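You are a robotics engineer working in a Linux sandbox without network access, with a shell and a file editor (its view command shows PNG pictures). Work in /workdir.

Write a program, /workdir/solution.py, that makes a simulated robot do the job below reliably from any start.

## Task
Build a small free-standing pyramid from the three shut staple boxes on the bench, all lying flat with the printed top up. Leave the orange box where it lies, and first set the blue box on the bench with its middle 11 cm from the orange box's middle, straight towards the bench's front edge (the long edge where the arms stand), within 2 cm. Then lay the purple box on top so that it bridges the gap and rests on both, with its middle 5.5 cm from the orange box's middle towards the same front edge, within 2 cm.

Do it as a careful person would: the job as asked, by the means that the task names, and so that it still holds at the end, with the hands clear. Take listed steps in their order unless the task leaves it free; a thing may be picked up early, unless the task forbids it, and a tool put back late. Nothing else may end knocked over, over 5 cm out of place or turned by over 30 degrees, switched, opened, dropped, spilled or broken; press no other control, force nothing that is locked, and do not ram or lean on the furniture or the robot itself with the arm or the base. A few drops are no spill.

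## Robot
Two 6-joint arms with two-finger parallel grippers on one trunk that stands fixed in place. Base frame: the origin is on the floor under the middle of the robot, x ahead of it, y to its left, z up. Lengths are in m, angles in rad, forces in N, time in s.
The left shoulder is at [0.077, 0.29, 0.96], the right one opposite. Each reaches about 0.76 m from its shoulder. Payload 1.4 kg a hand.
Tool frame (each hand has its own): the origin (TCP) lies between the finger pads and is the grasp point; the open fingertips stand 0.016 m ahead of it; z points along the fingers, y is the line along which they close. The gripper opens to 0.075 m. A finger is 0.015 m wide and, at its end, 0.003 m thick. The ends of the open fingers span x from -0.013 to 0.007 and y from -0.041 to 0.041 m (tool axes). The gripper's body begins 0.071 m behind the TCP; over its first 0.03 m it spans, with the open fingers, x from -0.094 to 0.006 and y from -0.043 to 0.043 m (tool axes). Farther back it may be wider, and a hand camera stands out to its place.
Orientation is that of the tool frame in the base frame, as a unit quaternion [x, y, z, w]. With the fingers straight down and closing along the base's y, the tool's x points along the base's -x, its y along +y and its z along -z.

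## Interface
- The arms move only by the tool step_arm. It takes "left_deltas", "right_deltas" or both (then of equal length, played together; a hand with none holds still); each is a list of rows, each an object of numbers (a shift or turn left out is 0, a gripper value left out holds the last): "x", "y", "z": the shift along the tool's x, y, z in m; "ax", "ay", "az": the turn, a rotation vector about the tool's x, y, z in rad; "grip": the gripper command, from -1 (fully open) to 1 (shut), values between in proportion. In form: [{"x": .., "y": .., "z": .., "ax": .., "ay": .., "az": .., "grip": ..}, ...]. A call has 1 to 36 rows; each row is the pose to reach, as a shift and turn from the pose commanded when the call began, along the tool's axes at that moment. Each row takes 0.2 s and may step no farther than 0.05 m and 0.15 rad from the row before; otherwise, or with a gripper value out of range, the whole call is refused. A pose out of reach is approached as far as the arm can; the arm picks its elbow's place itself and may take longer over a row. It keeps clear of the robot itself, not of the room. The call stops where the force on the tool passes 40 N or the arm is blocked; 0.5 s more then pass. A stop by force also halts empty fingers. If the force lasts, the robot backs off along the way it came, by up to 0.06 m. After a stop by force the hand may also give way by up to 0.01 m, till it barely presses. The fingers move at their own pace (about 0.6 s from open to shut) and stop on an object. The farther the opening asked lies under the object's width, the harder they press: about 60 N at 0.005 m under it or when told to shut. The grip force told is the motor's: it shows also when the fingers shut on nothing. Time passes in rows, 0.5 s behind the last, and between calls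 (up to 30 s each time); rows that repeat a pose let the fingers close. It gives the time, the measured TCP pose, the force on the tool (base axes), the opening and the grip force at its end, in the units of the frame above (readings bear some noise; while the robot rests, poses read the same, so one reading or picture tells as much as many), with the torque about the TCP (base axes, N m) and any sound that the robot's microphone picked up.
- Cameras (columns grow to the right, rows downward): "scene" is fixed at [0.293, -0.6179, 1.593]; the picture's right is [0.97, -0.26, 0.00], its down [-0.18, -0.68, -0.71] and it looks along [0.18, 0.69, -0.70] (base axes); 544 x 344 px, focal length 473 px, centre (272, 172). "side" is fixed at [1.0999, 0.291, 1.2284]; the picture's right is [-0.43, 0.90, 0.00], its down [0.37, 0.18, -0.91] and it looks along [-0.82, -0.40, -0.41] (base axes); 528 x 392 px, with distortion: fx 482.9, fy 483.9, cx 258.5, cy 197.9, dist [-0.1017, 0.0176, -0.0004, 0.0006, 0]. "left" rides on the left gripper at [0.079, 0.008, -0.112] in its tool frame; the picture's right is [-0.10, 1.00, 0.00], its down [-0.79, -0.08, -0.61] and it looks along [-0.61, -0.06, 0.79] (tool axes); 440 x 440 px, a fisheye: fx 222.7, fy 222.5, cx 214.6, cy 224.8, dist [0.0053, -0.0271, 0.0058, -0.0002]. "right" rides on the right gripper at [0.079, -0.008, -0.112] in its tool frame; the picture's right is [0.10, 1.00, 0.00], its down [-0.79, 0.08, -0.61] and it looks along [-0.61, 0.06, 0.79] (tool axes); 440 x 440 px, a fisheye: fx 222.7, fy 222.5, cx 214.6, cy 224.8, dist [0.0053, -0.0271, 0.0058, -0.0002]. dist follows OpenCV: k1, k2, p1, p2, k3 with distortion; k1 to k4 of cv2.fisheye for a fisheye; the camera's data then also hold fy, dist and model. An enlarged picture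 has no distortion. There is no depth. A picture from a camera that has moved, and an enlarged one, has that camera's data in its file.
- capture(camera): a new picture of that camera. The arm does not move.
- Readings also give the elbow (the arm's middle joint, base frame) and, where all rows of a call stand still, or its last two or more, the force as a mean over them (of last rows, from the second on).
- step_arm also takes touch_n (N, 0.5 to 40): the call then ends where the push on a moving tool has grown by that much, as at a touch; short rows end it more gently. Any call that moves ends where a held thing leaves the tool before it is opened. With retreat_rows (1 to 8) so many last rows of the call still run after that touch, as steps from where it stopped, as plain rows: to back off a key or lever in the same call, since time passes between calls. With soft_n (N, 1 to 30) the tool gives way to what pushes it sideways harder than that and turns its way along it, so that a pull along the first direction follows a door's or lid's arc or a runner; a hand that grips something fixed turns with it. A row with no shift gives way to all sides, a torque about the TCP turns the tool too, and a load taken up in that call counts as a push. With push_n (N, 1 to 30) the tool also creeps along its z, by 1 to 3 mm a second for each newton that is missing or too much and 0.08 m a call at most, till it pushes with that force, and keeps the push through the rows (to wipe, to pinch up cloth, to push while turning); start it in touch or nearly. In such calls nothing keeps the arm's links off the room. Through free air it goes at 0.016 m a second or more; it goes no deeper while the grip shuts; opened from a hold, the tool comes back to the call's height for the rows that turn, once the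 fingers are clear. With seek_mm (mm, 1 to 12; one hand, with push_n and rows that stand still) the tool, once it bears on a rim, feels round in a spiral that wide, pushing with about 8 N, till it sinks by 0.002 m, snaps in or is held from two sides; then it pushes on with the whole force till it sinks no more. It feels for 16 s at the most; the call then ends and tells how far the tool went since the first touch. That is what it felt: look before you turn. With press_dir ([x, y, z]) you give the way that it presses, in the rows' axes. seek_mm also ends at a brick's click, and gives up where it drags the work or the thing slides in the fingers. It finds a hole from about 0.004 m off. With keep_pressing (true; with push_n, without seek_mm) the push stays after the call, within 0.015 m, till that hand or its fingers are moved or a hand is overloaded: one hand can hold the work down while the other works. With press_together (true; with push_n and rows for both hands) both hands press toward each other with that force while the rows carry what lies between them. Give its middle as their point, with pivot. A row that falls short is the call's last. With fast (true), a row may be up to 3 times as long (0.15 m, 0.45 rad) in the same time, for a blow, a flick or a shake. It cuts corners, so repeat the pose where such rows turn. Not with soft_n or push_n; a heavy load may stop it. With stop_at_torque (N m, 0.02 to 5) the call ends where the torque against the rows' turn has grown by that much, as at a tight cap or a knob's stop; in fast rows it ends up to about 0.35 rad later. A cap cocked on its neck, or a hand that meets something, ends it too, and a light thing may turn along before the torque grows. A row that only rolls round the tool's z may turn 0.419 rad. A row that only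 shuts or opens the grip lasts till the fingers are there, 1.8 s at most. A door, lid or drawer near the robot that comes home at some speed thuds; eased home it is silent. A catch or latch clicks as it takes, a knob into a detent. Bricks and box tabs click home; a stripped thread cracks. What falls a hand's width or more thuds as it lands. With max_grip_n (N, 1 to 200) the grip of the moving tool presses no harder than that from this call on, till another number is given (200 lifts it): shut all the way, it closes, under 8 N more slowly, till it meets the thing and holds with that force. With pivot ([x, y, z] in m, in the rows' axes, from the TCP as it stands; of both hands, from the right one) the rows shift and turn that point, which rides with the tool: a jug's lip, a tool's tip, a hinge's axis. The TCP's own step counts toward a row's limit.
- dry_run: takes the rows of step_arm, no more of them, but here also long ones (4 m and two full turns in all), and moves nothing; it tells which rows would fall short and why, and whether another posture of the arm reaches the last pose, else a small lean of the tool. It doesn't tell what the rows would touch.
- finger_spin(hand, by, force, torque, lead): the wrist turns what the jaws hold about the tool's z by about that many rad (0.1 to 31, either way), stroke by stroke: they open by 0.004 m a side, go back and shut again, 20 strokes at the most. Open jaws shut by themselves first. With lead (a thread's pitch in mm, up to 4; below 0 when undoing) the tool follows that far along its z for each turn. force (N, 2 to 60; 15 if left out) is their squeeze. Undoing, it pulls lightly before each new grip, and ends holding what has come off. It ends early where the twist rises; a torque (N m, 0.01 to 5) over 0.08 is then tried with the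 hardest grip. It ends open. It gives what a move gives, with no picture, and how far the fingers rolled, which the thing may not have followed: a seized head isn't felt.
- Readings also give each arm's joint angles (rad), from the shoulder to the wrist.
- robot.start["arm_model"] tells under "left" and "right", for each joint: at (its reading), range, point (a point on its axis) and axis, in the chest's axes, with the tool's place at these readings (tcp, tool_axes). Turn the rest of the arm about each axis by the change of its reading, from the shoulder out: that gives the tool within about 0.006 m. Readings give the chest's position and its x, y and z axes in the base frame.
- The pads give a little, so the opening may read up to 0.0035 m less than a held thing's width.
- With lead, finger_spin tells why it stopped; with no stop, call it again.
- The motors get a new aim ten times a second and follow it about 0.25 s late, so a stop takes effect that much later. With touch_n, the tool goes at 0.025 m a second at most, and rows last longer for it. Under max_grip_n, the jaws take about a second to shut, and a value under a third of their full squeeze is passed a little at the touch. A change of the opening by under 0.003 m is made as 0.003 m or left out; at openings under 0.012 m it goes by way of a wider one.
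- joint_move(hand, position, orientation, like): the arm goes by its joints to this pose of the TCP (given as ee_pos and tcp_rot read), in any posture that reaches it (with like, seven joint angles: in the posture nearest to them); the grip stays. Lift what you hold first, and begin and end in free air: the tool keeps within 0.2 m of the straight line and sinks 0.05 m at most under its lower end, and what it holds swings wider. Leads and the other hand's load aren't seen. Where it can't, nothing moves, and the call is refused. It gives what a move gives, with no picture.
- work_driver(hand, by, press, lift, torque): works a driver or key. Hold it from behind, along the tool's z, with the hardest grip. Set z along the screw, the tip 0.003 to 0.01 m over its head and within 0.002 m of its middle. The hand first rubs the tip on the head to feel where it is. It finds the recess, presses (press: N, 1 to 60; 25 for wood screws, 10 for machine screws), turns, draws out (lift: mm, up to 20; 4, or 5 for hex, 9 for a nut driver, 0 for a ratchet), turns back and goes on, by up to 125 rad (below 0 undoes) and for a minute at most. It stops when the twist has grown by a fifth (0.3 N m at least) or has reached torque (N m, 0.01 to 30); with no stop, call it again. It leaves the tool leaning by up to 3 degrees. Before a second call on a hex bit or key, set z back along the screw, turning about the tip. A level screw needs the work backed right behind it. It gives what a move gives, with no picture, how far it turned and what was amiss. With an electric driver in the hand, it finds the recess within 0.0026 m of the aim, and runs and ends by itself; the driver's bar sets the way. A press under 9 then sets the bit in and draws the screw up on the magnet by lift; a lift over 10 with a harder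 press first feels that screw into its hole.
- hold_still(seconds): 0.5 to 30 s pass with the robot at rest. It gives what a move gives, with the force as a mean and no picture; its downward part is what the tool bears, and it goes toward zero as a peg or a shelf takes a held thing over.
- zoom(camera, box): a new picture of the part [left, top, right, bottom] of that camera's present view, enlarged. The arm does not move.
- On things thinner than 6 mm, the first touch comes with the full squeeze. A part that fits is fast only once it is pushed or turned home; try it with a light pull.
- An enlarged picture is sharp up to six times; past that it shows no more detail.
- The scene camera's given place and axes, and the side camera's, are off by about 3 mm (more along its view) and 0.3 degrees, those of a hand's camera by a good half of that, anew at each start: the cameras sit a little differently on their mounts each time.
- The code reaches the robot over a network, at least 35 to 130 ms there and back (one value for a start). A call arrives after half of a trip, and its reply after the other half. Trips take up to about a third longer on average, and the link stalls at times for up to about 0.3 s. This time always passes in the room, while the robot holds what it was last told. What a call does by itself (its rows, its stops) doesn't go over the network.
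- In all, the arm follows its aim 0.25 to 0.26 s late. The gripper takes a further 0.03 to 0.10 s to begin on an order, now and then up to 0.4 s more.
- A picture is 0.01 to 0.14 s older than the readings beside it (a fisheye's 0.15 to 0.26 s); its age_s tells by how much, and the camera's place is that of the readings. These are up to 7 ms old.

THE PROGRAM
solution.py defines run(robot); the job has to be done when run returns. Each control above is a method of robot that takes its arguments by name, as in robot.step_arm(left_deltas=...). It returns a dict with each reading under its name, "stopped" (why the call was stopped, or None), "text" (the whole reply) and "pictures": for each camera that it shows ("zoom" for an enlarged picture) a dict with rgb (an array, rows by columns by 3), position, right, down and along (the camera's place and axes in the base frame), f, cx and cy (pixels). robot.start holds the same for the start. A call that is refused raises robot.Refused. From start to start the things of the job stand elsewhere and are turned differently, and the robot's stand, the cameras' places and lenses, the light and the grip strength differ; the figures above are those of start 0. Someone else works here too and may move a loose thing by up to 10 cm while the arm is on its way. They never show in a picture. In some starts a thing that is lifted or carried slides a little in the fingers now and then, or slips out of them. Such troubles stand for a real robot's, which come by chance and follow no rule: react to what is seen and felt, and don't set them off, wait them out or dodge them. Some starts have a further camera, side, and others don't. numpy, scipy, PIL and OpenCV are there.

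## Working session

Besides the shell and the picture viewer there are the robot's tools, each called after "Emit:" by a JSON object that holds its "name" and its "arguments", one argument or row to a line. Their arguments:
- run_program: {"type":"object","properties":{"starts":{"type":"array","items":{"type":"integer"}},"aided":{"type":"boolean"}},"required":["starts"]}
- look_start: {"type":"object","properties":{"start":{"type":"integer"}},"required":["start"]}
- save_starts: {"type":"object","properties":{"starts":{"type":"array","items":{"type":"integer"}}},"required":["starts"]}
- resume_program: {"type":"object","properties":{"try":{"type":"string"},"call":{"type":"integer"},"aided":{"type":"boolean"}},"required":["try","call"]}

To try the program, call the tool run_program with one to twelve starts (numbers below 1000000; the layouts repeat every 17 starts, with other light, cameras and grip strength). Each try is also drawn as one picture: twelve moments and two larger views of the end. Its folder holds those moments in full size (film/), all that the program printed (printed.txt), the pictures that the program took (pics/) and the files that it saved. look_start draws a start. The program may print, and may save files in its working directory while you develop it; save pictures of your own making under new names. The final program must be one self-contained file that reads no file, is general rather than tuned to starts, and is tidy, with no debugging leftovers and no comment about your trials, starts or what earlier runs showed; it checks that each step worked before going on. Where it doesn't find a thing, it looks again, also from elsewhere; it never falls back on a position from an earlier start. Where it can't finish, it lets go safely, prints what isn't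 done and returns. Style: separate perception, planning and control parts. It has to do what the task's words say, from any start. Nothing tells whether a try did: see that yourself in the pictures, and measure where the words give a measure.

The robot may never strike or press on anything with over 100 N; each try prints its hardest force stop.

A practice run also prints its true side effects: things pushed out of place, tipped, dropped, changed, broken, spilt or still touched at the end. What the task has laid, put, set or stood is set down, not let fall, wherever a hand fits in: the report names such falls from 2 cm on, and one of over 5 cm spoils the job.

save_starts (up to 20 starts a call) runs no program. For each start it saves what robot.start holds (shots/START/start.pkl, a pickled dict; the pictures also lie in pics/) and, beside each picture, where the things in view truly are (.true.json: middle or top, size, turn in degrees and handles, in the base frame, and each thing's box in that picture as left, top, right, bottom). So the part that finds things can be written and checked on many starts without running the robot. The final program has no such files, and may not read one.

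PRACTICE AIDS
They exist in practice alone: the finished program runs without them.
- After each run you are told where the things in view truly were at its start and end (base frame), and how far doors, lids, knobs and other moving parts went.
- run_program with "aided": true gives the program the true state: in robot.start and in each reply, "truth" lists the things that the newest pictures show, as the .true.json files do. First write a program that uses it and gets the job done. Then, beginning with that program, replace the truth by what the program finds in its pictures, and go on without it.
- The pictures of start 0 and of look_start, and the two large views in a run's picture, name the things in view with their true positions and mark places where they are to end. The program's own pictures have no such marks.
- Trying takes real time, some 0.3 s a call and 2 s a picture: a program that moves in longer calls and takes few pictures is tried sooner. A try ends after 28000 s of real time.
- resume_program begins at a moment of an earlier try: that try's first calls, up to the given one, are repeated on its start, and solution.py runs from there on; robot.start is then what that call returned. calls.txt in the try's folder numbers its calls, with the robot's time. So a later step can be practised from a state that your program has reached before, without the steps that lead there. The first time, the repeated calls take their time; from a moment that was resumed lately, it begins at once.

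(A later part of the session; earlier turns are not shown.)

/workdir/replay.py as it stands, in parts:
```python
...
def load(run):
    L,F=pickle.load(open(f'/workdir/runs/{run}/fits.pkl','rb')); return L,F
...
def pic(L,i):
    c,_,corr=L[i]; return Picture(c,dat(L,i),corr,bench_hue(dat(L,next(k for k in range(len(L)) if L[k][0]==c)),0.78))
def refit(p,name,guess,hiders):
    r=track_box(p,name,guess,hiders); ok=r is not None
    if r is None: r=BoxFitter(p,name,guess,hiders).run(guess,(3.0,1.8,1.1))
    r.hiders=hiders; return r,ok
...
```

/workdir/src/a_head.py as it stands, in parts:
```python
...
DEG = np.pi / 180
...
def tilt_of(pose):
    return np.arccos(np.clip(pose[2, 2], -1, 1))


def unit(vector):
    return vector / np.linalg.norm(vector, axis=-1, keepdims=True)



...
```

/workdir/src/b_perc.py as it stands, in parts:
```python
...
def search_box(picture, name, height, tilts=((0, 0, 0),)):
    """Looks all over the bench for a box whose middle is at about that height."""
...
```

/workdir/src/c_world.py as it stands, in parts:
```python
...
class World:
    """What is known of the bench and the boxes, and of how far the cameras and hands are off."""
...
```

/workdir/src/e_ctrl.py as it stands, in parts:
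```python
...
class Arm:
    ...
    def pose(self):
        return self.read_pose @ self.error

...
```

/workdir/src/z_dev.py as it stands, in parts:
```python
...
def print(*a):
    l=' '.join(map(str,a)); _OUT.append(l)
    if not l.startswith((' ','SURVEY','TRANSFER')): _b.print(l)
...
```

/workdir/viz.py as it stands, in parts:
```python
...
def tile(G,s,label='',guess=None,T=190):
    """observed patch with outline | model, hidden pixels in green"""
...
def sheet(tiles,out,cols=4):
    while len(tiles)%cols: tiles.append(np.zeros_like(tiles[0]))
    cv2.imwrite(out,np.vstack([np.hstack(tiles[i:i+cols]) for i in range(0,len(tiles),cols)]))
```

```bash
cd /workdir; ls runs/019_start60; tail -60 runs/019_start60/log.txt | cut -c1-220
```

```text
calls.txt
film
film.png
fits.pkl
log.txt
pics
printed.txt
solution.py
  t233.5 l move->[420 237 822] err [-7.6 1.5 -10.1][0.3 1.5 0.0] F[0.1, -0.6, -2.0] el 2.08 op 0.0631 gf 5.6  
  t234.7 l move->[420 237 822] err [0.4 0.0 1.5][-0.0 0.0 0.0] F[0.8, 0.2, -1.9] el 2.06 op 0.0631 gf 5.6  
  t236.2 l move->[441 204 822] err [3.8 2.0 10.9][-0.7 -1.4 -0.1] F[-4.3, 2.1, -0.5] el 1.93 op 0.0631 gf 5.5  
  t237.5 l move->[441 204 822] err [-0.2 0.5 0.8][0.2 0.4 0.1] F[1.0, 1.0, 0.4] el 1.92 op 0.0631 gf 6.3  
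  LOOK le:p(0.90,0.78,1.0) le:b(0.95,0.90,0.7) sc:o(0.97,0.88,0.6) sc:p(0.90,0.85,0.4) sc:b(0.95,0.89,0.9) ri:b(0.91,0.93,1.0) ri:p(0.81,0.87,0.5) ri:o(0.92,0.92,0.9)
      blue [442.2 118.7 798.3][0.0 0.2 0.2] lv 0
      orange [551.4 117.3 798.2][0.1 0.2 -0.2] lv 0
      purple [438.6 205.9 815.9][-0.1 0.3 1.4] lv None in l tool [-0.5 1.9 5.0] lean 15.4
      E l[9.9 15.3 -1.0][1.5 3.2 -1.3] r[5.7 4.0 1.2][-2.1 2.4 -0.5]
  t240.6 l move->[438 208 846] err [-4.3 0.0 -10.6][0.3 0.9 0.0] F[0.0, 0.1, -2.2] el 1.89 op 0.0631 gf 6.0  
  t241.8 l move->[438 208 846] err [0.1 -0.5 0.5][0.1 0.3 0.0] F[0.2, -0.8, -2.0] el 1.87 op 0.0631 gf 5.2  
  t244.1 l move->[496 119 846] err [5.3 0.5 17.4][-0.4 -1.5 0.1] F[-0.5, 0.8, -0.1] el 1.37 op 0.0631 gf 6.0  
  t245.5 l move->[496 119 846] err [2.2 0.6 3.3][0.1 -0.4 0.1] F[-0.5, 1.6, 0.9] el 1.38 op 0.0631 gf 5.4  
  LOOK le:p(0.88,0.76,1.0) le:b(0.93,0.87,0.7) sc:p(0.91,0.82,0.4) sc:o(0.88,0.76,0.3) ri:p(0.87,0.82,0.6) ri:b(0.85,0.87,0.8) ri:o(0.84,0.87,0.6)
      blue [439.2 119.5 798.4][0.0 -0.1 0.5] lv 0
      orange [548.9 118.8 798.1][0.0 0.1 -0.3] lv 0
      purple [494.9 120.9 843.0][0.6 0.1 -0.0] lv None in l tool [-0.3 2.0 4.7] lean 15.8
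      E l[6.9 18.1 -1.8][1.8 3.2 -1.3] r[2.2 3.5 1.1][-2.0 2.3 -0.3]
  t248.2 l move->[494 121 837] err [1.9 0.2 0.8][0.2 -0.2 -0.1] F[-0.3, -0.4, 1.3] el 1.40 op 0.0631 gf 5.7 touch 
  t249.5 l move->[494 121 831] err [0.7 -0.3 1.3][-0.1 0.1 -0.1] F[1.0, -0.5, 2.6] el 1.41 op 0.0631 gf 5.7 touch 
  crept, left 0.3
  LOOK le:p(0.86,0.76,1.0) le:b(0.92,0.86,0.6) sc:p(0.87,0.83,0.4) ri:p(0.84,0.81,0.6) ri:b(0.87,0.92,0.6) ri:o(0.91,0.91,0.4)
      blue [440.3 118.5 798.4][-0.0 -0.2 0.9] lv 0
      orange [552.3 120.2 798.1][0.0 0.1 0.0] lv 0
      purple [495.2 117.2 828.5][-0.4 -0.5 -0.0] lv None in l tool [-0.5 2.3 5.2] lean 15.9
      E l[7.2 17.1 -0.6][1.6 2.4 -1.2] r[-1.8 4.6 -0.0][-2.1 1.2 -0.6]
  open 0.075 [1.3, -0.4, 0.6]
  t253.2 l move->[495 119 845] err [-2.8 1.4 -11.0][0.5 0.7 -0.1] F[-0.8, 0.2, -0.7] el 1.41 op 0.075 gf 0.0 touch 
  t254.6 l move->[495 119 845] err [-2.7 1.8 -5.9][0.4 0.8 0.1] F[-0.1, 0.3, -1.0] el 1.40 op 0.075 gf 0.1 touch 
  t255.9 l move->[495 119 850] err [0.5 0.5 0.1][0.0 0.0 0.0] F[-0.9, -0.7, 0.3] el 1.38 op 0.075 gf 0.0 touch 
  t257.2 l move->[495 119 861] err [-0.9 -0.0 -1.2][0.0 -0.0 -0.1] F[-1.3, 1.3, -2.6] el 1.36 op 0.075 gf 0.1 touch 
  t258.2 l move->[495 119 865] err [-0.7 -0.1 0.0][0.0 -0.0 -0.1] F[1.1, 0.4, -1.4] el 1.35 op 0.075 gf 0.1 touch 
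  crept, left -1.0
  t259.9 l move->[476 120 962] err [-3.7 4.2 1.2][-0.1 0.1 -0.0] F[0.1, 0.6, -1.9] el 1.16 op 0.075 gf 0.1  
  LOOK sc:p(0.90,0.78,1.0) ri:p(0.89,0.88,1.0) ri:b(0.89,0.89,0.6) ri:o(0.93,0.55,0.8) le:p(0.86,0.83,1.0) le:b(0.91,0.86,0.5)
      blue [440.0 117.3 798.4][0.0 -0.3 0.1] lv 0
      orange [1219.4 824.3 780.6][15.5 -4.8 -175.0] lv None
      purple [494.1 115.3 828.1][0.1 0.3 -0.5] lv 1
      E l[12.5 16.0 -3.2][2.2 5.0 -1.7] r[1.2 6.1 -0.9][-2.2 2.0 -0.6]
SURVEY missing set() z 0.7833 front [-1000.0 -0.1 0.0] t 259.9 cpu 54
TRANSFER None
Trouble: no hand can take the blue box to its place
  LOOK sc:p(0.90,0.78,1.0) ri:p(0.89,0.89,1.0) ri:b(0.88,0.90,0.6) ri:o(0.94,0.55,0.6) le:p(0.87,0.83,1.0) le:b(0.92,0.86,0.5) le:o(0.86,0.55,1.0)
      blue [442.0 121.1 798.3][0.1 -0.3 -0.7] lv 0
      orange [1223.5 797.0 798.2][0.2 -0.1 -176.8] lv 0
      purple [495.9 118.0 828.3][0.2 0.3 -0.8] lv 1
      E l[15.0 14.6 -2.5][4.1 5.2 -2.5] r[6.0 5.2 -3.5][-1.4 2.2 -0.1]
SURVEY missing set() z 0.7833 front [-1000.0 -0.1 0.0] t 259.9 cpu 73
TRANSFER None
Trouble: no hand can take the blue box to its place
  LOOK sc:p(0.90,0.78,1.0) ri:p(0.89,0.88,1.0) ri:b(0.89,0.90,0.6) ri:o(0.91,0.55,0.9) le:p(0.88,0.82,1.0) le:b(0.92,0.88,0.5) le:o(0.92,0.55,0.9)
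      blue [443.1 118.5 798.4][0.0 -0.3 -0.4] lv 0
      orange [1224.3 808.6 785.0][10.4 13.3 178.1] lv None
      purple [496.9 115.5 828.2][0.1 0.3 -0.7] lv 1
      E l[15.4 13.0 -3.0][3.7 4.9 -2.1] r[11.3 6.3 0.8][-2.3 3.1 -0.0]
SURVEY missing set() z 0.7833 front [-1000.0 -0.1 0.0] t 259.9 cpu 92
TRANSFER None
Trouble: no hand can take the blue box to its place
Not done: the blue box is not seen to lie in its place.
Not done: the purple box is not seen to lie in its place.
```

```bash
cd /workdir; cat replay.py viz.py; ls runs/019_start60/pics | tail -14; cat runs/019_start60/printed.txt
```

```text
import sys,glob,pickle
exec(''.join(open(f).read() for f in sorted(glob.glob('/workdir/src/[a-f]_*.py'))))
import viz
def load(run):
    L,F=pickle.load(open(f'/workdir/runs/{run}/fits.pkl','rb')); return L,F
def dat(L,i):
    d=dict(L[i][1]); d['rgb']=cv2.imdecode(d['rgb'],1); return d
def pic(L,i):
    c,_,corr=L[i]; return Picture(c,dat(L,i),corr,bench_hue(dat(L,next(k for k in range(len(L)) if L[k][0]==c)),0.78))
def refit(p,name,guess,hiders):
    r=track_box(p,name,guess,hiders); ok=r is not None
    if r is None: r=BoxFitter(p,name,guess,hiders).run(guess,(3.0,1.8,1.1))
    r.hiders=hiders; return r,ok
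if __name__=='__main__':
    T=[]
    for run in sys.argv[1:]:
        L,F=load(run); n=0
        for i,name,guess,hiders,res in F:
            p=pic(L,i)
            if p.camera in HANDS and np.linalg.norm(guess[:3,3]-p.position)<0.26 and n<10:
                r,ok=refit(p,name,guess,hiders); n+=1
                T.append(viz.tile(globals(),r,f'{i}{p.camera[0]} {"ok" if ok else "NO"}',guess))
    viz.sheet(T,'m1.png')
import numpy as np,cv2
def tile(G,s,label='',guess=None,T=190):
    """observed patch with outline | model, hidden pixels in green"""
    f=G['BoxFitter'](s.picture,s.name,s.pose if guess is None else guess,getattr(s,'hiders',()))
    out=f._compare(f._paint_shares(s.pose)[0],0.6); model=out[0]
    inv=np.linalg.inv(f.CHANNELS.T)
    o=np.clip(f.patch.rgb*[85,95,130],0,255).astype(np.uint8); m=np.clip((model@inv)*[85,95,130],0,255).astype(np.uint8)
    m[f.free==0]=(0,70,0)
    k=T/max(o.shape[:2]); o=cv2.resize(o,None,fx=k,fy=k,interpolation=cv2.INTER_CUBIC); m=cv2.resize(m,None,fx=k,fy=k)
    for p in f.patch.project(G['transform'](s.pose,G['CORNERS'])): cv2.circle(o,tuple(np.int32((p+.5)*k)),1,(255,255,0),-1)
    t=np.zeros((T+12,2*T,3),np.uint8); t[12:12+o.shape[0],:o.shape[1]]=o; t[12:12+o.shape[0],T:T+o.shape[1]]=m
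    cv2.putText(t,f'{label} {s.name} m{s.match:.2f} l{s.lettering:.2f} c{s.colour:.2f} s{s.seen:.2f}',(2,10),0,0.4,(255,255,255),1)
    return t[...,::-1]
def sheet(tiles,out,cols=4):
    while len(tiles)%cols: tiles.append(np.zeros_like(tiles[0]))
    cv2.imwrite(out,np.vstack([np.hstack(tiles[i:i+cols]) for i in range(0,len(tiles),cols)]))
270_left.json
270_left.png
271_scene.json
271_scene.png
272_right.json
272_right.png
273_left.json
273_left.png
274_scene.json
274_scene.png
275_right.json
275_right.png
276_left.json
276_left.png
SCRAMBLE blue [438 -208 799] 46 True
SCRAMBLE purple [413 147 799] -6 True
Trouble: no hand can take the blue box to its place
Trouble: no hand can take the blue box to its place
Trouble: no hand can take the blue box to its place
Not done: the blue box is not seen to lie in its place.
Not done: the purple box is not seen to lie in its place.
```

```bash
cd /workdir; python3 - <<'E'
import cv2,numpy as np
ims=[cv2.imread(f'runs/019_start60/pics/{n}.png') for n in ('268_scene','269_right','270_left')]
h=max(i.shape[0] for i in ims)
ims=[cv2.copyMakeBorder(i,0,h-i.shape[0],0,0,0) for i in ims]
cv2.imwrite('m1.png',np.hstack(ims))
E
ls runs/019_start60/pics | tail -22 | head -8
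```

```text
258_zoom.json
258_zoom.png
259_zoom.json
259_zoom.png
268_scene.json
268_scene.png
269_right.json
269_right.png
```

View /workdir/m1.png

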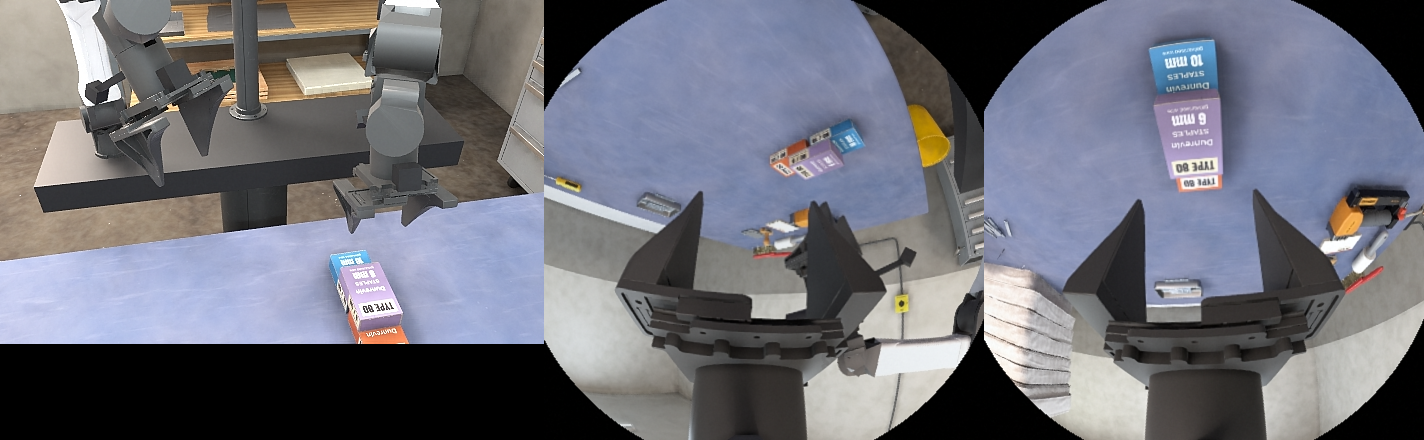

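```bash
cd /workdir; export OMP_NUM_THREADS=1 OPENBLAS_NUM_THREADS=1; cat > t_60.py <<'E'
from replay import *
L,F=load('019_start60')
print(len(L))
T=[]
for i,name,guess,hiders,res in F:
    if i>=len(L)-9 and i<len(L)-6 and name=='orange':
        print(i,L[i][0],name,np.round(guess[:3,3]*1000),round(tilt_of(guess)/DEG),None if res is None else np.round(res[:3,3]*1000))
        r,ok=refit(pic(L,i),name,guess,hiders); T.append(viz.tile(globals(),r,f'{i}{L[i][0][0]} {ok}',guess))
for i in range(len(L)-9,len(L)-6):
    p=pic(L,i)
    for tilts,h in ((((0,0,0),),0.798),(World.LEANING,0.813)):
        s=search_box(p,'orange',h,tilts)
        if s: print('search',i,L[i][0],len(tilts),np.round(s.pose[:3,3]*1000),round(tilt_of(s.pose)/DEG),s.match,s.lettering,s.colour,s.seen); T.append(viz.tile(globals(),s,'search'))
viz.sheet(T,'m1.png')
E
python3 t_60.py
```

```text
108
99 scene orange [552. 120. 798.] 0 None
100 right orange [552. 120. 798.] 0 [558. 126. 792.]
101 left orange [552. 120. 798.] 0 None
99 scene orange [1219.  824.  797.] 15 None
100 right orange [1219.  824.  797.] 15 [1221.  823.  795.]
101 left orange [1219.  824.  797.] 15 None
99 scene orange [1219.  824.  797.] 15 None
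100 right orange [1219.  824.  797.] 15 [1221.  823.  795.]
101 left orange [1219.  824.  797.] 15 None
```

View /workdir/m1.png

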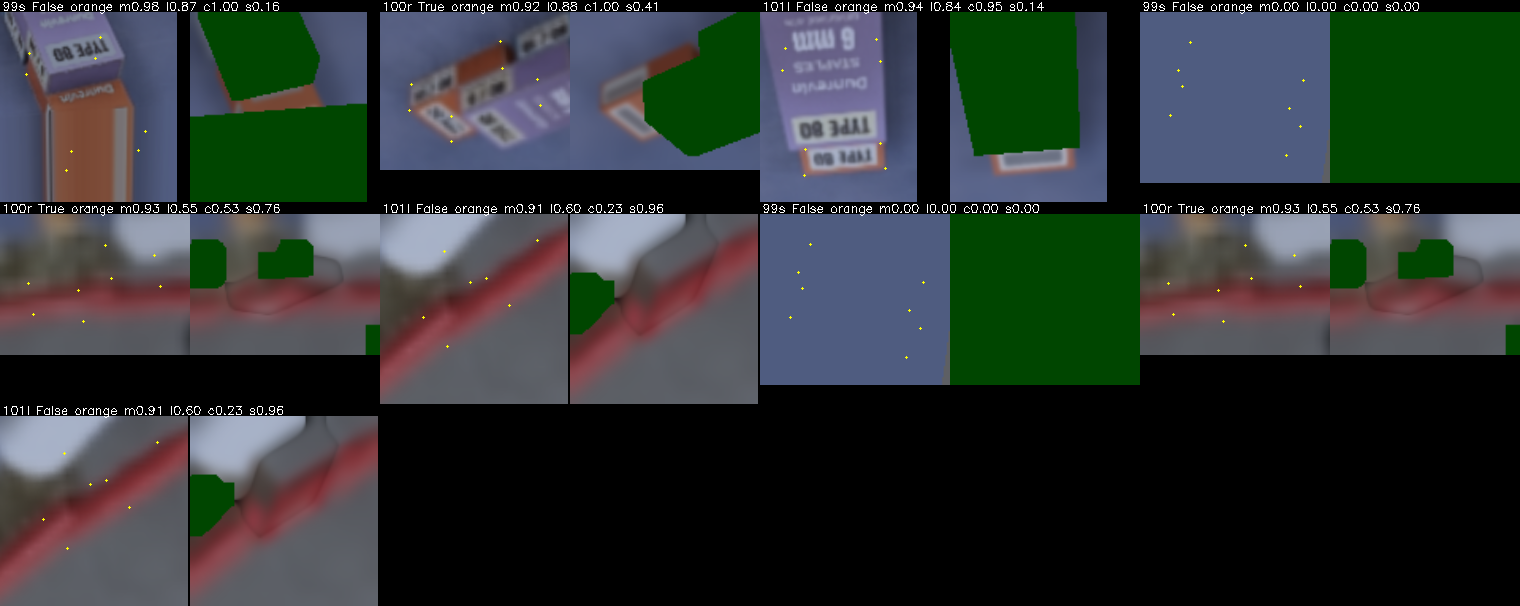

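```bash
cd /workdir; for s in 59 63; do echo ==== $s; grep -n -B42 "does not come to rest" runs/019_start$s/log.txt | cut -c1-200 | head -70; done
```

```text
==== 59
342-      blue [415.6 320.2 799.3][-0.1 -0.2 0.7] lv 0
343-      orange [526.4 322.6 799.1][-0.1 0.3 -0.0] lv 0
344-      purple [475.8 330.6 828.8][0.2 -0.5 0.7] lv None in l tool [-4.4 1.2 5.9] lean 1.8
345-      E l[4.6 3.5 5.4][-2.3 -5.2 1.7] r[-2.8 2.1 4.7][0.4 -1.6 1.9]
346-  t241.1 l move->[471 332 843] err [-1.2 -0.0 -6.6][0.0 0.3 0.0] F[-1.0, -0.1, -2.3] el 1.21 op 0.0629 gf 7.3  
347-  t242.2 l move->[471 332 843] err [1.9 0.6 0.6][0.0 0.1 0.1] F[4.6, 0.5, -1.9] el 1.18 op 0.0629 gf 7.9  
348-  t243.4 l move->[467 324 843] err [1.0 2.6 1.9][0.2 -0.3 0.2] F[-0.7, 0.3, -0.1] el 1.22 op 0.0629 gf 8.0  
349-  LOOK le:b(0.93,0.85,0.6) sc:o(0.92,0.85,0.6) ri:p(0.87,0.90,0.6) ri:b(0.85,0.84,0.8) ri:o(0.88,0.86,0.6)
350-      blue [415.3 320.2 799.3][0.0 -0.1 1.1] lv 0
351-      orange [525.9 322.0 799.1][-0.1 0.2 -0.2] lv 0
352-      purple [472.2 324.5 839.8][-0.3 0.2 -1.1] lv None in l tool [-4.8 4.3 5.3] lean 2.4
353-      E l[4.2 5.6 5.5][-2.1 -5.2 2.4] r[-2.1 2.2 6.5][0.2 -1.4 1.9]
354-  t246.3 l move->[466 327 834] err [0.2 -0.2 2.3][0.0 -0.3 -0.8] F[4.1, 0.1, -0.2] el 1.26 op 0.0629 gf 7.9 touch 
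355-  t247.2 l move->[466 327 832] err [-0.6 -0.2 2.6][0.2 -0.4 0.0] F[7.2, 1.0, 0.5] el 1.27 op 0.0629 gf 7.4 touch 
356-  t248.2 l move->[466 327 831] err [-0.6 0.1 3.7][0.2 -0.2 0.0] F[-2.5, 1.0, 0.5] el 1.27 op 0.0629 gf 7.9 touch 
357-  t249.1 l move->[464 327 841] err [0.8 -0.4 -6.1][-0.1 0.6 -0.0] F[3.8, 1.1, -0.5] el 1.27 op 0.0629 gf 7.6  
358-  crept, left 1.4
359-  LOOK le:b(0.92,0.84,0.6) sc:o(0.93,0.85,0.6) ri:p(0.83,0.88,0.6) ri:b(0.87,0.90,0.7) ri:o(0.90,0.87,0.5)
360-      blue [415.2 319.3 799.3][0.0 -0.1 1.5] lv 0
361-      orange [526.4 322.2 799.1][-0.1 0.2 -0.0] lv 0
362-      purple [466.3 314.5 834.1][-0.1 0.4 -0.1] lv None in l tool [-0.9 10.9 0.6] lean 2.9
363-      E l[4.3 4.7 5.4][-2.8 -5.1 2.8] r[-3.5 2.1 7.1][0.1 -1.7 1.9]
364-  LOOK 
365-      E
366-  t254.7 l move->[465 325 842] err [-3.3 0.1 -6.1][-0.1 0.8 0.0] F[-0.2, 1.0, -2.3] el 1.27 op 0.0629 gf 7.7  
367-  t255.9 l move->[465 325 842] err [1.4 -0.5 0.7][0.0 -0.1 0.3] F[0.3, 0.3, -2.0] el 1.25 op 0.0629 gf 8.0  
368-  t258.2 l move->[459 211 842] err [-4.8 1.9 -0.3][-0.0 -0.7 -0.3] F[-0.6, 0.8, -0.9] el 1.28 op 0.0629 gf 7.8  
369-  t260.2 l move->[459 211 808] err [1.8 -0.7 9.2][-0.0 -1.3 -0.1] F[-0.8, 0.1, 1.0] el 1.29 op 0.0629 gf 7.5  
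370-  t261.4 l move->[459 211 808] err [-1.1 0.6 -1.0][0.1 -0.1 0.2] F[-1.1, 0.6, 1.0] el 1.30 op 0.0629 gf 7.4  
371-  t262.5 l move->[458 211 796] err [0.5 0.1 8.2][-0.1 -0.1 -0.0] F[-0.6, 0.8, 5.1] el 1.30 op 0.0629 gf 8.1 touch 
372-  t263.7 l move->[458 211 793] err [0.4 -0.1 10.5][-0.1 -0.1 -0.0] F[3.5, 0.6, 9.3] el 1.30 op 0.0629 gf 8.5 touch 
373-  t264.9 l move->[458 211 793] err [0.4 -0.2 8.2][-0.8 -0.3 0.0] F[6.9, -1.3, 13.2] el 1.32 op 0.0629 gf 8.3 touch 
374-  t266.7 l move->[459 211 828] err [-1.0 -0.4 -26.3][0.9 0.7 0.1] F[-4.4, 1.0, 2.1] el 1.31 op 0.0629 gf 8.8  
375-  crept, left 7.7
376-  open 0.0748 [-5.1, 1.4, 2.0]
377-  t268.8 l move->[458 211 813] err [-2.3 0.4 -6.2][0.2 1.0 0.0] F[-4.8, 1.3, -0.6] el 1.29 op 0.0748 gf 0.0 touch 
378-  t270.0 l move->[458 211 818] err [-2.8 1.0 -8.9][0.2 1.1 0.1] F[-3.3, 1.5, -1.6] el 1.29 op 0.0748 gf 0.0 touch 
379-  t271.2 l move->[458 211 820] err [1.9 -0.9 0.7][0.1 -0.2 0.1] F[-0.2, 0.3, -2.2] el 1.28 op 0.0748 gf 0.1 touch 
380-  t272.4 l move->[458 211 832] err [0.8 -0.6 -0.8][0.0 -0.1 0.1] F[-0.2, -0.4, -1.7] el 1.27 op 0.0748 gf 0.0 touch 
381-  t273.4 l move->[458 211 835] err [0.7 -0.3 -0.2][0.0 -0.0 0.1] F[0.7, 0.2, -1.9] el 1.26 op 0.0748 gf 0.1 touch 
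382-  crept, left -2.6
383-  t274.9 l move->[454 213 932] err [8.6 -3.4 1.3][0.1 -0.0 -0.0] F[0.5, 0.6, -1.3] el 0.90 op 0.0748 gf 0.1  
384:Trouble: the purple box does not come to rest in its place
==== 63
80-      purple [321.4 79.8 798.7][-0.1 -0.0 0.1] lv 0
81-      E l[-5.6 -5.1 2.4][-1.0 -2.8 3.0] r[4.4 12.6 15.7][-0.5 -1.6 -0.9]
82-  t50.4 r move->[359 -103 811] err [2.1 -1.6 1.9][0.0 -0.7 -0.2] F[-1.9, 0.8, 4.1] el 1.87 op 0.0627 gf 9.8  
83-  LOOK ri:b(0.83,0.79,0.9) sc:p(0.95,0.89,0.8) sc:b(0.90,0.57,0.4) le:p(0.95,0.87,0.8) le:b(0.84,0.75,0.7)
84-      blue [362.5 -104.6 809.3][0.8 -0.1 -48.8] lv None in r tool [-0.0 -0.1 4.4] lean 4.7
85-      purple [321.7 80.2 798.7][-0.1 0.0 0.1] lv 0
86-      E l[-5.9 -4.9 2.5][-1.0 -2.9 3.1] r[5.3 12.6 16.0][-0.7 -2.5 -0.8]
87-  t52.2 r move->[360 -103 811] err [1.8 -1.0 2.5][-0.3 -0.5 -0.0] F[-0.7, -0.8, 4.4] el 1.85 op 0.0627 gf 10.5  
88-  LOOK ri:b(0.82,0.77,0.9) sc:p(0.95,0.89,0.8) le:p(0.95,0.86,0.8) le:b(0.84,0.74,0.7)
89-      blue [359.3 -97.1 813.0][0.8 3.6 -48.9] lv None in r tool [0.6 -0.1 4.1] lean 6.4
90-      purple [320.9 80.4 798.7][-0.1 0.0 0.1] lv 0
91-      E l[-4.9 -5.3 3.0][-0.8 -2.4 2.9] r[3.5 18.9 19.0][0.9 -0.8 -0.8]
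92-  t54.4 r move->[360 -103 811] err [-0.1 5.1 4.6][1.3 0.7 0.1] F[3.0, 2.5, 7.7] el 1.88 op 0.0627 gf 10.2  
93-  LOOK ri:b(0.81,0.74,0.9) sc:p(0.95,0.89,0.8) sc:b(0.90,0.56,0.4) le:p(0.95,0.86,0.8) le:b(0.85,0.74,0.7)
94-      blue [362.9 -102.5 810.8][1.4 0.1 -48.3] lv None in r tool [0.2 -0.3 3.7] lean 7.5
95-      purple [321.8 80.5 798.7][-0.1 0.0 0.2] lv 0
96-      E l[-5.7 -4.0 2.6][-1.1 -2.8 3.2] r[5.2 14.5 17.8][-0.3 -2.4 -0.8]
97-  t56.4 r move->[360 -103 804] err [2.5 0.8 9.5][0.6 -1.2 0.3] F[-1.4, -0.4, 12.8] el 1.88 op 0.0627 gf 10.5 touch 
98-  t57.6 r move->[360 -103 802] err [2.6 1.5 10.9][0.4 -0.8 0.4] F[-2.6, -0.7, 18.5] el 1.87 op 0.0627 gf 10.0 touch 
99-  t58.9 r move->[360 -103 802] err [3.2 0.3 10.5][0.4 -0.7 0.3] F[-3.2, -1.2, 24.3] el 1.87 op 0.0627 gf 10.1 touch 
100-  t60.6 r move->[370 -101 844] err [-8.1 -1.8 -29.7][-1.5 2.5 -0.8] F[0.3, 0.0, 8.3] el 1.87 op 0.0627 gf 10.3  
101-  crept, left 12.3
102-  LOOK ri:b(0.80,0.68,0.9) sc:p(0.95,0.89,0.8) sc:b(0.90,0.56,0.4) le:p(0.95,0.86,0.8) le:b(0.84,0.70,0.7)
103-      blue [362.9 -104.2 810.0][1.3 -0.0 -48.4] lv None in r tool [0.7 -0.1 3.3] lean 9.4
104-      purple [321.7 80.3 798.7][-0.1 0.0 0.1] lv 0
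105-      E l[-6.8 -3.9 2.5][-1.2 -3.1 3.2] r[6.0 12.3 17.2][-1.2 -3.3 -1.0]
106-  LOOK ri:b(0.79,0.67,0.9)
107-      blue [363.0 -104.1 810.0][1.7 -0.0 -48.2] lv None in r tool [0.7 -0.4 3.4] lean 9.6
108-      E r[6.0 12.3 17.2][-1.2 -3.3 -1.0]
109-  t64.8 r move->[363 -105 802] err [0.6 -0.1 10.2][0.1 -0.2 -0.1] F[1.2, 1.8, 14.4] el 1.87 op 0.0627 gf 10.2 touch 
110-  t66.0 r move->[363 -105 802] err [0.8 -0.1 10.6][0.2 -0.5 0.0] F[-0.1, 0.1, 19.9] el 1.88 op 0.0627 gf 10.4 touch 
111-  t67.2 r move->[363 -105 801] err [0.8 -0.4 10.2][0.4 -0.3 0.2] F[-5.7, -1.8, 26.2] el 1.88 op 0.0627 gf 9.6 touch 
112-  t68.9 r move->[366 -106 842] err [-1.7 0.5 -29.4][-0.7 0.8 0.0] F[-0.2, 1.2, 8.9] el 1.88 op 0.0627 gf 10.5  
113-  crept, left 16.9
114-  open 0.0746 [1.0, 1.8, 9.2]
115-  t71.1 r move->[361 -109 825] err [-0.7 -0.4 -10.4][-0.1 0.2 -0.0] F[1.5, 1.5, 3.7] el 1.88 op 0.0746 gf 0.0 touch 
116-  t72.2 r move->[361 -109 825] err [-1.4 -3.2 -10.3][-1.3 0.3 -0.1] F[-0.3, 2.4, -0.3] el 1.88 op 0.0749 gf 0.7 touch 
117-  t73.5 r move->[361 -109 826] err [-6.0 -9.5 -6.5][-3.3 1.4 0.1] F[0.6, 0.4, -1.6] el 1.87 op 0.0746 gf 0.2 touch 
118-  t74.9 r move->[361 -109 830] err [0.7 -3.3 2.5][-0.8 -0.4 -0.4] F[1.8, 1.2, -1.4] el 1.86 op 0.0746 gf 0.1 touch 
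119-  t76.1 r move->[361 -109 844] err [1.4 -1.0 -0.1][0.1 0.1 -0.4] F[-1.7, 1.3, -1.7] el 1.84 op 0.0746 gf 0.2 touch 
120-  crept, left -0.2
121-  t77.7 r move->[355 -100 943] err [6.2 -3.8 0.3][0.2 -0.1 0.3] F[0.0, -0.8, -1.7] el 1.58 op 0.0746 gf 0.0  
122:SCRAMBLE trouble the blue box does not come to rest in its place
```

```bash
cd /workdir; sed -n 1,82p runs/019_start63/log.txt | cut -c1-190; grep -n "" runs/019_start63/calls.txt | sed -n 55,85p | cut -c1-150
```

```text
  LOOK sc:p(0.96,0.87,0.8) sc:o(0.97,0.88,0.8) sc:b(0.96,0.88,0.8) ri:b(0.94,0.87,1.0) ri:p(0.95,0.90,0.9) le:b(0.95,0.86,0.8) le:o(0.97,0.82,1.0)
      blue [360.4 -180.4 798.8][-0.2 0.1 0.0] lv 0
      orange [593.7 12.2 798.6][-0.1 -0.1 0.2] lv 0
      purple [322.2 84.7 798.7][0.0 0.0 0.4] lv 0
      E l[7.3 -0.2 0.1][-0.1 -2.2 2.6] r[2.7 9.3 1.8][1.2 -1.1 -1.0]
SURVEY missing set() z 0.7837 front [-1000.0 -4.5 0.0] t 0.0 cpu 6
SCRAMBLE blue [360 -103 799] -49 True
  t9.5 l move->[364 170 1030] err [1.2 -9.6 -2.5][-2.0 2.5 0.1] F[-0.9, -1.0, -1.0] el 1.65 op 0.0749 gf 0.0  
  t10.8 r move->[361 -180 906] err [-0.4 -1.5 4.7][0.5 -0.8 0.2] F[-0.4, -1.0, 1.7] el 1.67 op 0.0749 gf 0.1  
  LOOK ri:b(0.94,0.87,1.0) ri:p(0.95,0.89,0.9) sc:p(0.95,0.87,0.8) sc:o(0.97,0.90,0.8) sc:b(0.96,0.88,0.4) le:p(0.95,0.85,0.8) le:o(0.97,0.87,0.9) le:b(0.97,0.84,0.7)
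      blue [360.5 -181.2 798.7][-0.2 0.0 -0.1] lv 0
      orange [593.9 11.7 798.7][-0.1 -0.0 0.1] lv 0
      purple [322.3 84.2 798.7][-0.0 0.1 -0.1] lv 0
      E l[2.4 -3.5 5.5][-0.1 -1.1 2.3] r[5.4 7.9 4.2][0.8 0.1 -1.2]
  t13.6 r move->[360 -181 844] err [-0.4 -1.1 -1.4][0.2 0.3 0.2] F[-0.1, 0.2, 1.0] el 1.85 op 0.0749 gf 0.0  
  LOOK ri:b(0.93,0.86,1.0)
      blue [362.2 -180.4 798.7][-0.0 0.0 -0.2] lv 0 in r tool [-0.7 -1.7 42.7] lean 0.4
      E r[6.8 8.2 3.4][0.9 -0.6 -1.2]
  t15.0 r move->[362 -180 830] err [-0.5 -0.2 -0.4][-0.3 -0.2 -0.2] F[-1.0, -0.9, 0.9] el 1.86 op 0.0749 gf 0.0 touch 
  t16.2 r move->[362 -180 819] err [0.7 0.2 -0.1][-0.3 -0.2 -0.2] F[0.1, 0.2, 1.1] el 1.87 op 0.0749 gf 0.1 touch 
  t17.4 r move->[362 -180 808] err [-0.0 -1.0 -0.2][-0.3 0.4 -0.0] F[2.0, 0.3, 1.5] el 1.88 op 0.0749 gf 0.0 touch 
  t18.4 r move->[362 -180 804] err [-1.3 -0.6 -1.2][0.0 -0.1 0.2] F[-1.1, -0.9, 1.4] el 1.90 op 0.0749 gf 0.1 touch 
  crept, left -3.2
  LOOK ri:b(0.88,0.81,1.0)
      blue [362.1 -182.5 798.7][0.0 -0.0 -0.1] lv 0 in r tool [-1.2 -1.1 4.6] lean 0.0
      E r[6.7 5.5 4.1][-0.4 -0.6 -1.2]
  shut 0.0627 10.5 [-0.6, 0.3, 1.5]
  t22.2 r move->[361 -184 821] err [-5.1 -1.8 -8.2][-0.5 1.3 -0.0] F[0.2, 0.2, -1.7] el 1.89 op 0.0627 gf 9.9  
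  t23.4 r move->[361 -184 821] err [0.4 0.3 0.7][-0.0 0.2 -0.1] F[-0.1, 0.3, -1.4] el 1.87 op 0.0627 gf 10.2  
  t26.9 r move->[358 -103 821] err [4.6 -5.2 6.3][0.1 -0.7 0.2] F[1.6, 1.2, -0.7] el 1.84 op 0.0627 gf 9.8  
  t28.1 r move->[358 -103 821] err [-0.5 -1.5 1.7][-0.1 0.0 0.1] F[-3.0, -1.9, 0.7] el 1.85 op 0.0627 gf 10.1  
  LOOK ri:b(0.85,0.81,0.8) sc:p(0.95,0.88,0.8) sc:b(0.97,0.80,0.3) le:p(0.95,0.86,0.8) le:b(0.86,0.75,0.7)
      blue [356.4 -106.4 818.9][0.1 -0.3 -48.7] lv None in r tool [-1.7 -0.1 6.0] lean 0.7
      purple [324.0 81.3 798.7][-0.0 0.1 0.1] lv 0
      E l[-0.3 -5.0 5.1][-0.5 -2.1 2.6] r[6.1 -2.5 6.0][-1.1 -0.9 -1.3]
  t30.3 r move->[359 -102 813] err [-2.9 -1.3 -0.2][-0.2 -0.2 -0.1] F[-2.9, -1.8, 1.1] el 1.85 op 0.0627 gf 9.9  
  LOOK ri:b(0.84,0.81,0.8) sc:p(0.95,0.89,0.8) sc:b(0.92,0.82,0.4) le:p(0.95,0.87,0.8) le:b(0.82,0.74,0.7)
      blue [355.6 -103.8 807.2][-0.1 -0.3 -48.3] lv None in r tool [-1.7 -0.3 6.5] lean 0.7
      purple [322.6 80.7 798.7][-0.1 0.0 0.0] lv 0
      E l[-2.7 -5.4 4.4][-0.6 -2.4 2.7] r[4.6 -2.3 7.1][-1.1 -1.1 -0.8]
  t32.0 r move->[359 -102 813] err [1.6 1.8 0.5][0.2 -0.1 0.1] F[-3.6, -1.5, -0.7] el 1.82 op 0.0627 gf 10.2  
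  LOOK ri:b(0.84,0.81,0.8) sc:p(0.95,0.89,0.8) sc:b(0.91,0.74,0.4) le:p(0.94,0.86,0.8) le:b(0.84,0.73,0.7)
      blue [359.2 -102.7 805.3][0.3 1.0 -48.8] lv None in r tool [-1.7 -0.2 6.0] lean 0.5
      purple [321.1 80.7 798.7][-0.1 -0.0 -0.0] lv 0
      E l[-3.5 -4.2 4.8][-0.8 -2.2 2.4] r[2.5 -4.1 4.6][-0.5 -0.3 -1.1]
  t34.2 r move->[359 -102 803] err [-0.5 0.8 2.2][0.2 0.7 -0.1] F[-2.3, -2.6, 0.9] el 1.82 op 0.0627 gf 10.2 touch 
  t35.1 r move->[359 -102 801] err [-0.4 0.9 2.6][0.0 0.3 0.0] F[-1.0, -0.8, 4.2] el 1.82 op 0.0627 gf 9.9 touch 
  crept, left -0.2
  LOOK ri:b(0.84,0.82,0.8) sc:p(0.95,0.88,0.8) sc:b(0.90,0.79,0.5) le:p(0.94,0.86,0.8) le:b(0.83,0.78,0.7)
      blue [359.9 -93.2 805.5][0.5 0.9 -48.6] lv None in r tool [-1.5 -0.0 5.9] lean -0.1
      purple [321.2 79.1 798.6][-0.1 0.0 0.1] lv 0
      E l[-4.1 -5.9 3.2][-0.9 -2.4 2.8] r[3.1 4.6 12.3][0.9 0.1 -0.9]
  t37.0 r move->[359 -102 813] err [1.1 6.9 -1.9][1.3 -0.2 0.1] F[1.3, 2.8, 1.5] el 1.84 op 0.0627 gf 10.5  
  LOOK ri:b(0.84,0.82,0.8) sc:p(0.95,0.88,0.8) sc:b(0.90,0.81,0.5) le:p(0.95,0.87,0.8) le:b(0.83,0.79,0.8)
      blue [360.9 -90.6 807.3][1.6 0.7 -48.1] lv None in r tool [-1.4 -0.3 5.5] lean 0.2
      purple [321.6 79.0 798.7][-0.1 -0.0 0.2] lv 0
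      E l[-4.0 -5.8 3.2][-0.9 -2.4 3.1] r[2.7 9.4 14.4][1.0 -0.1 -0.6]
  t38.9 r move->[359 -102 812] err [2.2 6.7 0.5][1.6 -0.3 0.1] F[0.9, 2.5, 1.1] el 1.85 op 0.0627 gf 10.6  
  LOOK ri:b(0.85,0.82,0.8) sc:p(0.95,0.88,0.8) sc:b(0.91,0.76,0.4) le:p(0.95,0.87,0.8) le:b(0.83,0.79,0.7)
      blue [361.7 -94.4 807.4][1.5 0.4 -48.6] lv None in r tool [-1.3 -0.1 5.8] lean 0.0
      purple [321.1 79.6 798.7][-0.1 -0.0 0.2] lv 0
      E l[-4.2 -5.3 3.3][-0.9 -2.3 3.0] r[2.5 11.0 14.8][1.0 0.1 -0.8]
  t40.7 r move->[359 -102 813] err [1.2 3.6 0.2][0.9 -0.5 -0.0] F[-0.8, 1.6, 1.9] el 1.86 op 0.0627 gf 10.4  
  LOOK ri:b(0.84,0.81,0.8) sc:p(0.95,0.89,0.8) sc:b(0.89,0.65,0.4) le:p(0.94,0.86,0.8) le:b(0.82,0.78,0.7)
      blue [362.0 -98.5 807.5][1.3 0.4 -48.5] lv None in r tool [-1.0 -0.3 5.5] lean 1.4
      purple [321.2 79.8 798.7][-0.1 -0.0 0.3] lv 0
      E l[-4.2 -5.2 3.5][-0.9 -2.3 3.1] r[3.5 11.4 14.9][0.3 -0.5 -0.7]
  t42.5 r move->[359 -102 812] err [2.3 1.7 1.1][0.8 -0.4 -0.2] F[3.8, 3.3, 1.4] el 1.85 op 0.0627 gf 10.3  
  LOOK ri:b(0.84,0.80,0.8) sc:p(0.95,0.89,0.8) sc:b(0.91,0.66,0.4) le:p(0.95,0.86,0.8) le:b(0.86,0.74,0.8)
      blue [363.0 -100.0 808.5][1.0 0.3 -48.8] lv None in r tool [-0.6 -0.2 5.4] lean 2.5
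      purple [321.6 79.7 798.7][-0.1 0.0 0.2] lv 0
      E l[-5.3 -5.2 2.3][-1.1 -2.7 3.1] r[4.6 12.2 15.3][-0.0 -1.3 -0.9]
  t44.5 r move->[359 -103 803] err [3.6 2.6 9.9][1.0 -0.5 -0.2] F[4.5, 2.2, 6.5] el 1.86 op 0.0627 gf 9.8 touch 
  t45.7 r move->[359 -103 802] err [3.4 2.5 10.0][1.0 -0.9 -0.1] F[3.4, 2.4, 11.6] el 1.86 op 0.0627 gf 10.0 touch 
  t46.9 r move->[359 -103 802] err [3.3 1.9 9.1][1.0 -1.0 -0.1] F[-0.6, 1.6, 15.8] el 1.87 op 0.0627 gf 10.6 touch 
  t48.7 r move->[372 -95 841] err [-9.8 -6.9 -28.4][-3.0 2.4 0.3] F[2.5, 2.5, 2.6] el 1.87 op 0.0627 gf 10.1  
  crept, left 9.3
  LOOK ri:b(0.84,0.79,0.8) sc:p(0.96,0.89,0.8) sc:b(0.91,0.62,0.4) le:p(0.95,0.86,0.8) le:b(0.86,0.73,0.7)
      blue [362.8 -101.3 808.6][1.7 -0.1 -48.7] lv None in r tool [-0.4 -0.3 4.3] lean 3.4
      purple [321.4 79.8 798.7][-0.1 -0.0 0.1] lv 0
      E l[-5.6 -5.1 2.4][-1.0 -2.8 3.0] r[4.4 12.6 15.7][-0.5 -1.6 -0.9]
  t50.4 r move->[359 -103 811] err [2.1 -1.6 1.9][0.0 -0.7 -0.2] F[-1.9, 0.8, 4.1] el 1.87 op 0.0627 gf 9.8  
55:55 45.7 s step_arm
56:56 46.9 s step_arm
57:57 48.7 s step_arm
58:58 48.7 s capture
59:59 48.8 s zoom
60:60 48.9 s zoom
61:61 50.4 s step_arm
62:62 50.5 s capture
63:63 50.6 s zoom
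64:64 50.7 s zoom
65:65 52.2 s step_arm
66:66 52.3 s capture
67:67 52.4 s zoom
68:68 52.5 s zoom
69:69 54.4 s step_arm
70:70 54.4 s capture
71:71 54.5 s zoom
72:72 54.6 s zoom
73:73 56.4 s step_arm
74:74 57.6 s step_arm
75:75 58.9 s step_arm
76:76 60.6 s step_arm
77:77 60.6 s capture
78:78 60.7 s zoom
79:79 60.8 s zoom
80:80 63.1 s step_arm
81:81 63.1 s capture
82:82 64.8 s step_arm
83:83 66.0 s step_arm
84:84 67.2 s step_arm
85:85 68.9 s step_arm
```

```bash
cd /workdir; export OMP_NUM_THREADS=1 OPENBLAS_NUM_THREADS=1; cat > t_63.py <<'E'
from replay import *
L,F=load(sys.argv[1]); a,b=int(sys.argv[3]),int(sys.argv[4])
T=[]
for i,name,guess,hiders,res in F:
    if a<=i<b and name==sys.argv[2]:
        p=pic(L,i); r,ok=refit(p,name,guess,hiders)
        ray=r.pose[:3,3]-p.position
        sd=np.sqrt(np.diag(np.linalg.inv(r.information)))
        print(i,L[i][0],ok,np.round(r.pose[:3,3]*1000,1),'ray',np.round(unit(ray),2),'d %.3f'%np.linalg.norm(ray),'sd',np.round(sd[:3]*1000,1),'m%.2f l%.2f c%.2f s%.2f'%(r.match,r.lettering,r.colour,r.seen))
        T.append(viz.tile(globals(),r,f'{i}{L[i][0][0]} {ok}',guess))
viz.sheet(T,'m1.png',3)
E
python3 t_63.py 019_start63 blue 8 26
```

```text
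8 right True [ 358.8 -105.3  816.8] ray [ 0.4  -0.4  -0.83] d 0.143 sd [0.4 0.3 0.5] m0.85 l0.81 c0.96 s0.84
9 scene True [ 353.8 -103.7  817.4] ray [-0.11 -0.8  -0.59] d 0.855 sd [0.7 3.8 3. ] m0.97 l0.80 c0.98 s0.33
10 left True [ 353.  -106.2  814.6] ray [ 0.12 -0.79 -0.59] d 0.465 sd [1.  4.  3.2] m0.86 l0.75 c0.99 s0.72
11 right True [ 357.1 -104.   806.1] ray [ 0.41 -0.41 -0.82] d 0.143 sd [0.4 0.3 0.5] m0.84 l0.81 c0.95 s0.84
12 scene True [ 356.9 -105.5  805.8] ray [-0.11 -0.8  -0.6 ] d 0.863 sd [0.8 4.4 3.5] m0.92 l0.82 c0.98 s0.41
13 left True [ 355.1 -103.2  805.8] ray [ 0.14 -0.78 -0.61] d 0.466 sd [1.1 4.5 3.6] m0.82 l0.74 c0.98 s0.73
14 right True [ 361.4 -101.   807.8] ray [ 0.41 -0.4  -0.82] d 0.143 sd [0.4 0.3 0.5] m0.84 l0.81 c0.95 s0.84
15 scene True [ 360.7 -103.5  804.7] ray [-0.11 -0.79 -0.6 ] d 0.861 sd [0.8 4.6 3.6] m0.91 l0.74 c0.99 s0.43
16 left True [ 361.5 -105.9  801.8] ray [ 0.15 -0.78 -0.61] d 0.471 sd [0.9 3.4 2.6] m0.84 l0.73 c0.99 s0.74
17 right True [ 359.4 -102.   797.7] ray [ 0.4  -0.4  -0.82] d 0.143 sd [0.4 0.3 0.5] m0.84 l0.82 c0.95 s0.83
18 scene True [359.4 -99.2 800.2] ray [-0.11 -0.79 -0.6 ] d 0.861 sd [0.9 4.9 3.8] m0.90 l0.79 c0.99 s0.47
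19 left True [356.4 -81.8 812.8] ray [ 0.15 -0.77 -0.62] d 0.446 sd [0.7 3.3 2.5] m0.83 l0.78 c0.94 s0.75
20 right True [361.2 -95.6 805.2] ray [ 0.41 -0.37 -0.83] d 0.143 sd [0.4 0.3 0.5] m0.84 l0.82 c0.95 s0.83
21 scene True [359.7 -99.4 801.1] ray [-0.11 -0.79 -0.6 ] d 0.860 sd [0.9 4.9 3.9] m0.90 l0.81 c0.98 s0.47
22 left True [358.  -81.7 813.1] ray [ 0.16 -0.77 -0.62] d 0.444 sd [0.7 3.3 2.5] m0.83 l0.79 c0.92 s0.75
23 right True [361.9 -96.  806.9] ray [ 0.41 -0.38 -0.83] d 0.143 sd [0.4 0.3 0.5] m0.85 l0.82 c0.95 s0.83
24 scene True [ 361.4 -103.   801.9] ray [-0.1  -0.79 -0.6 ] d 0.862 sd [0.9 4.9 3.9] m0.91 l0.76 c0.99 s0.45
25 left True [360.6 -87.3 812.5] ray [ 0.16 -0.78 -0.61] d 0.449 sd [0.8 3.5 2.7] m0.83 l0.79 c0.94 s0.75
```

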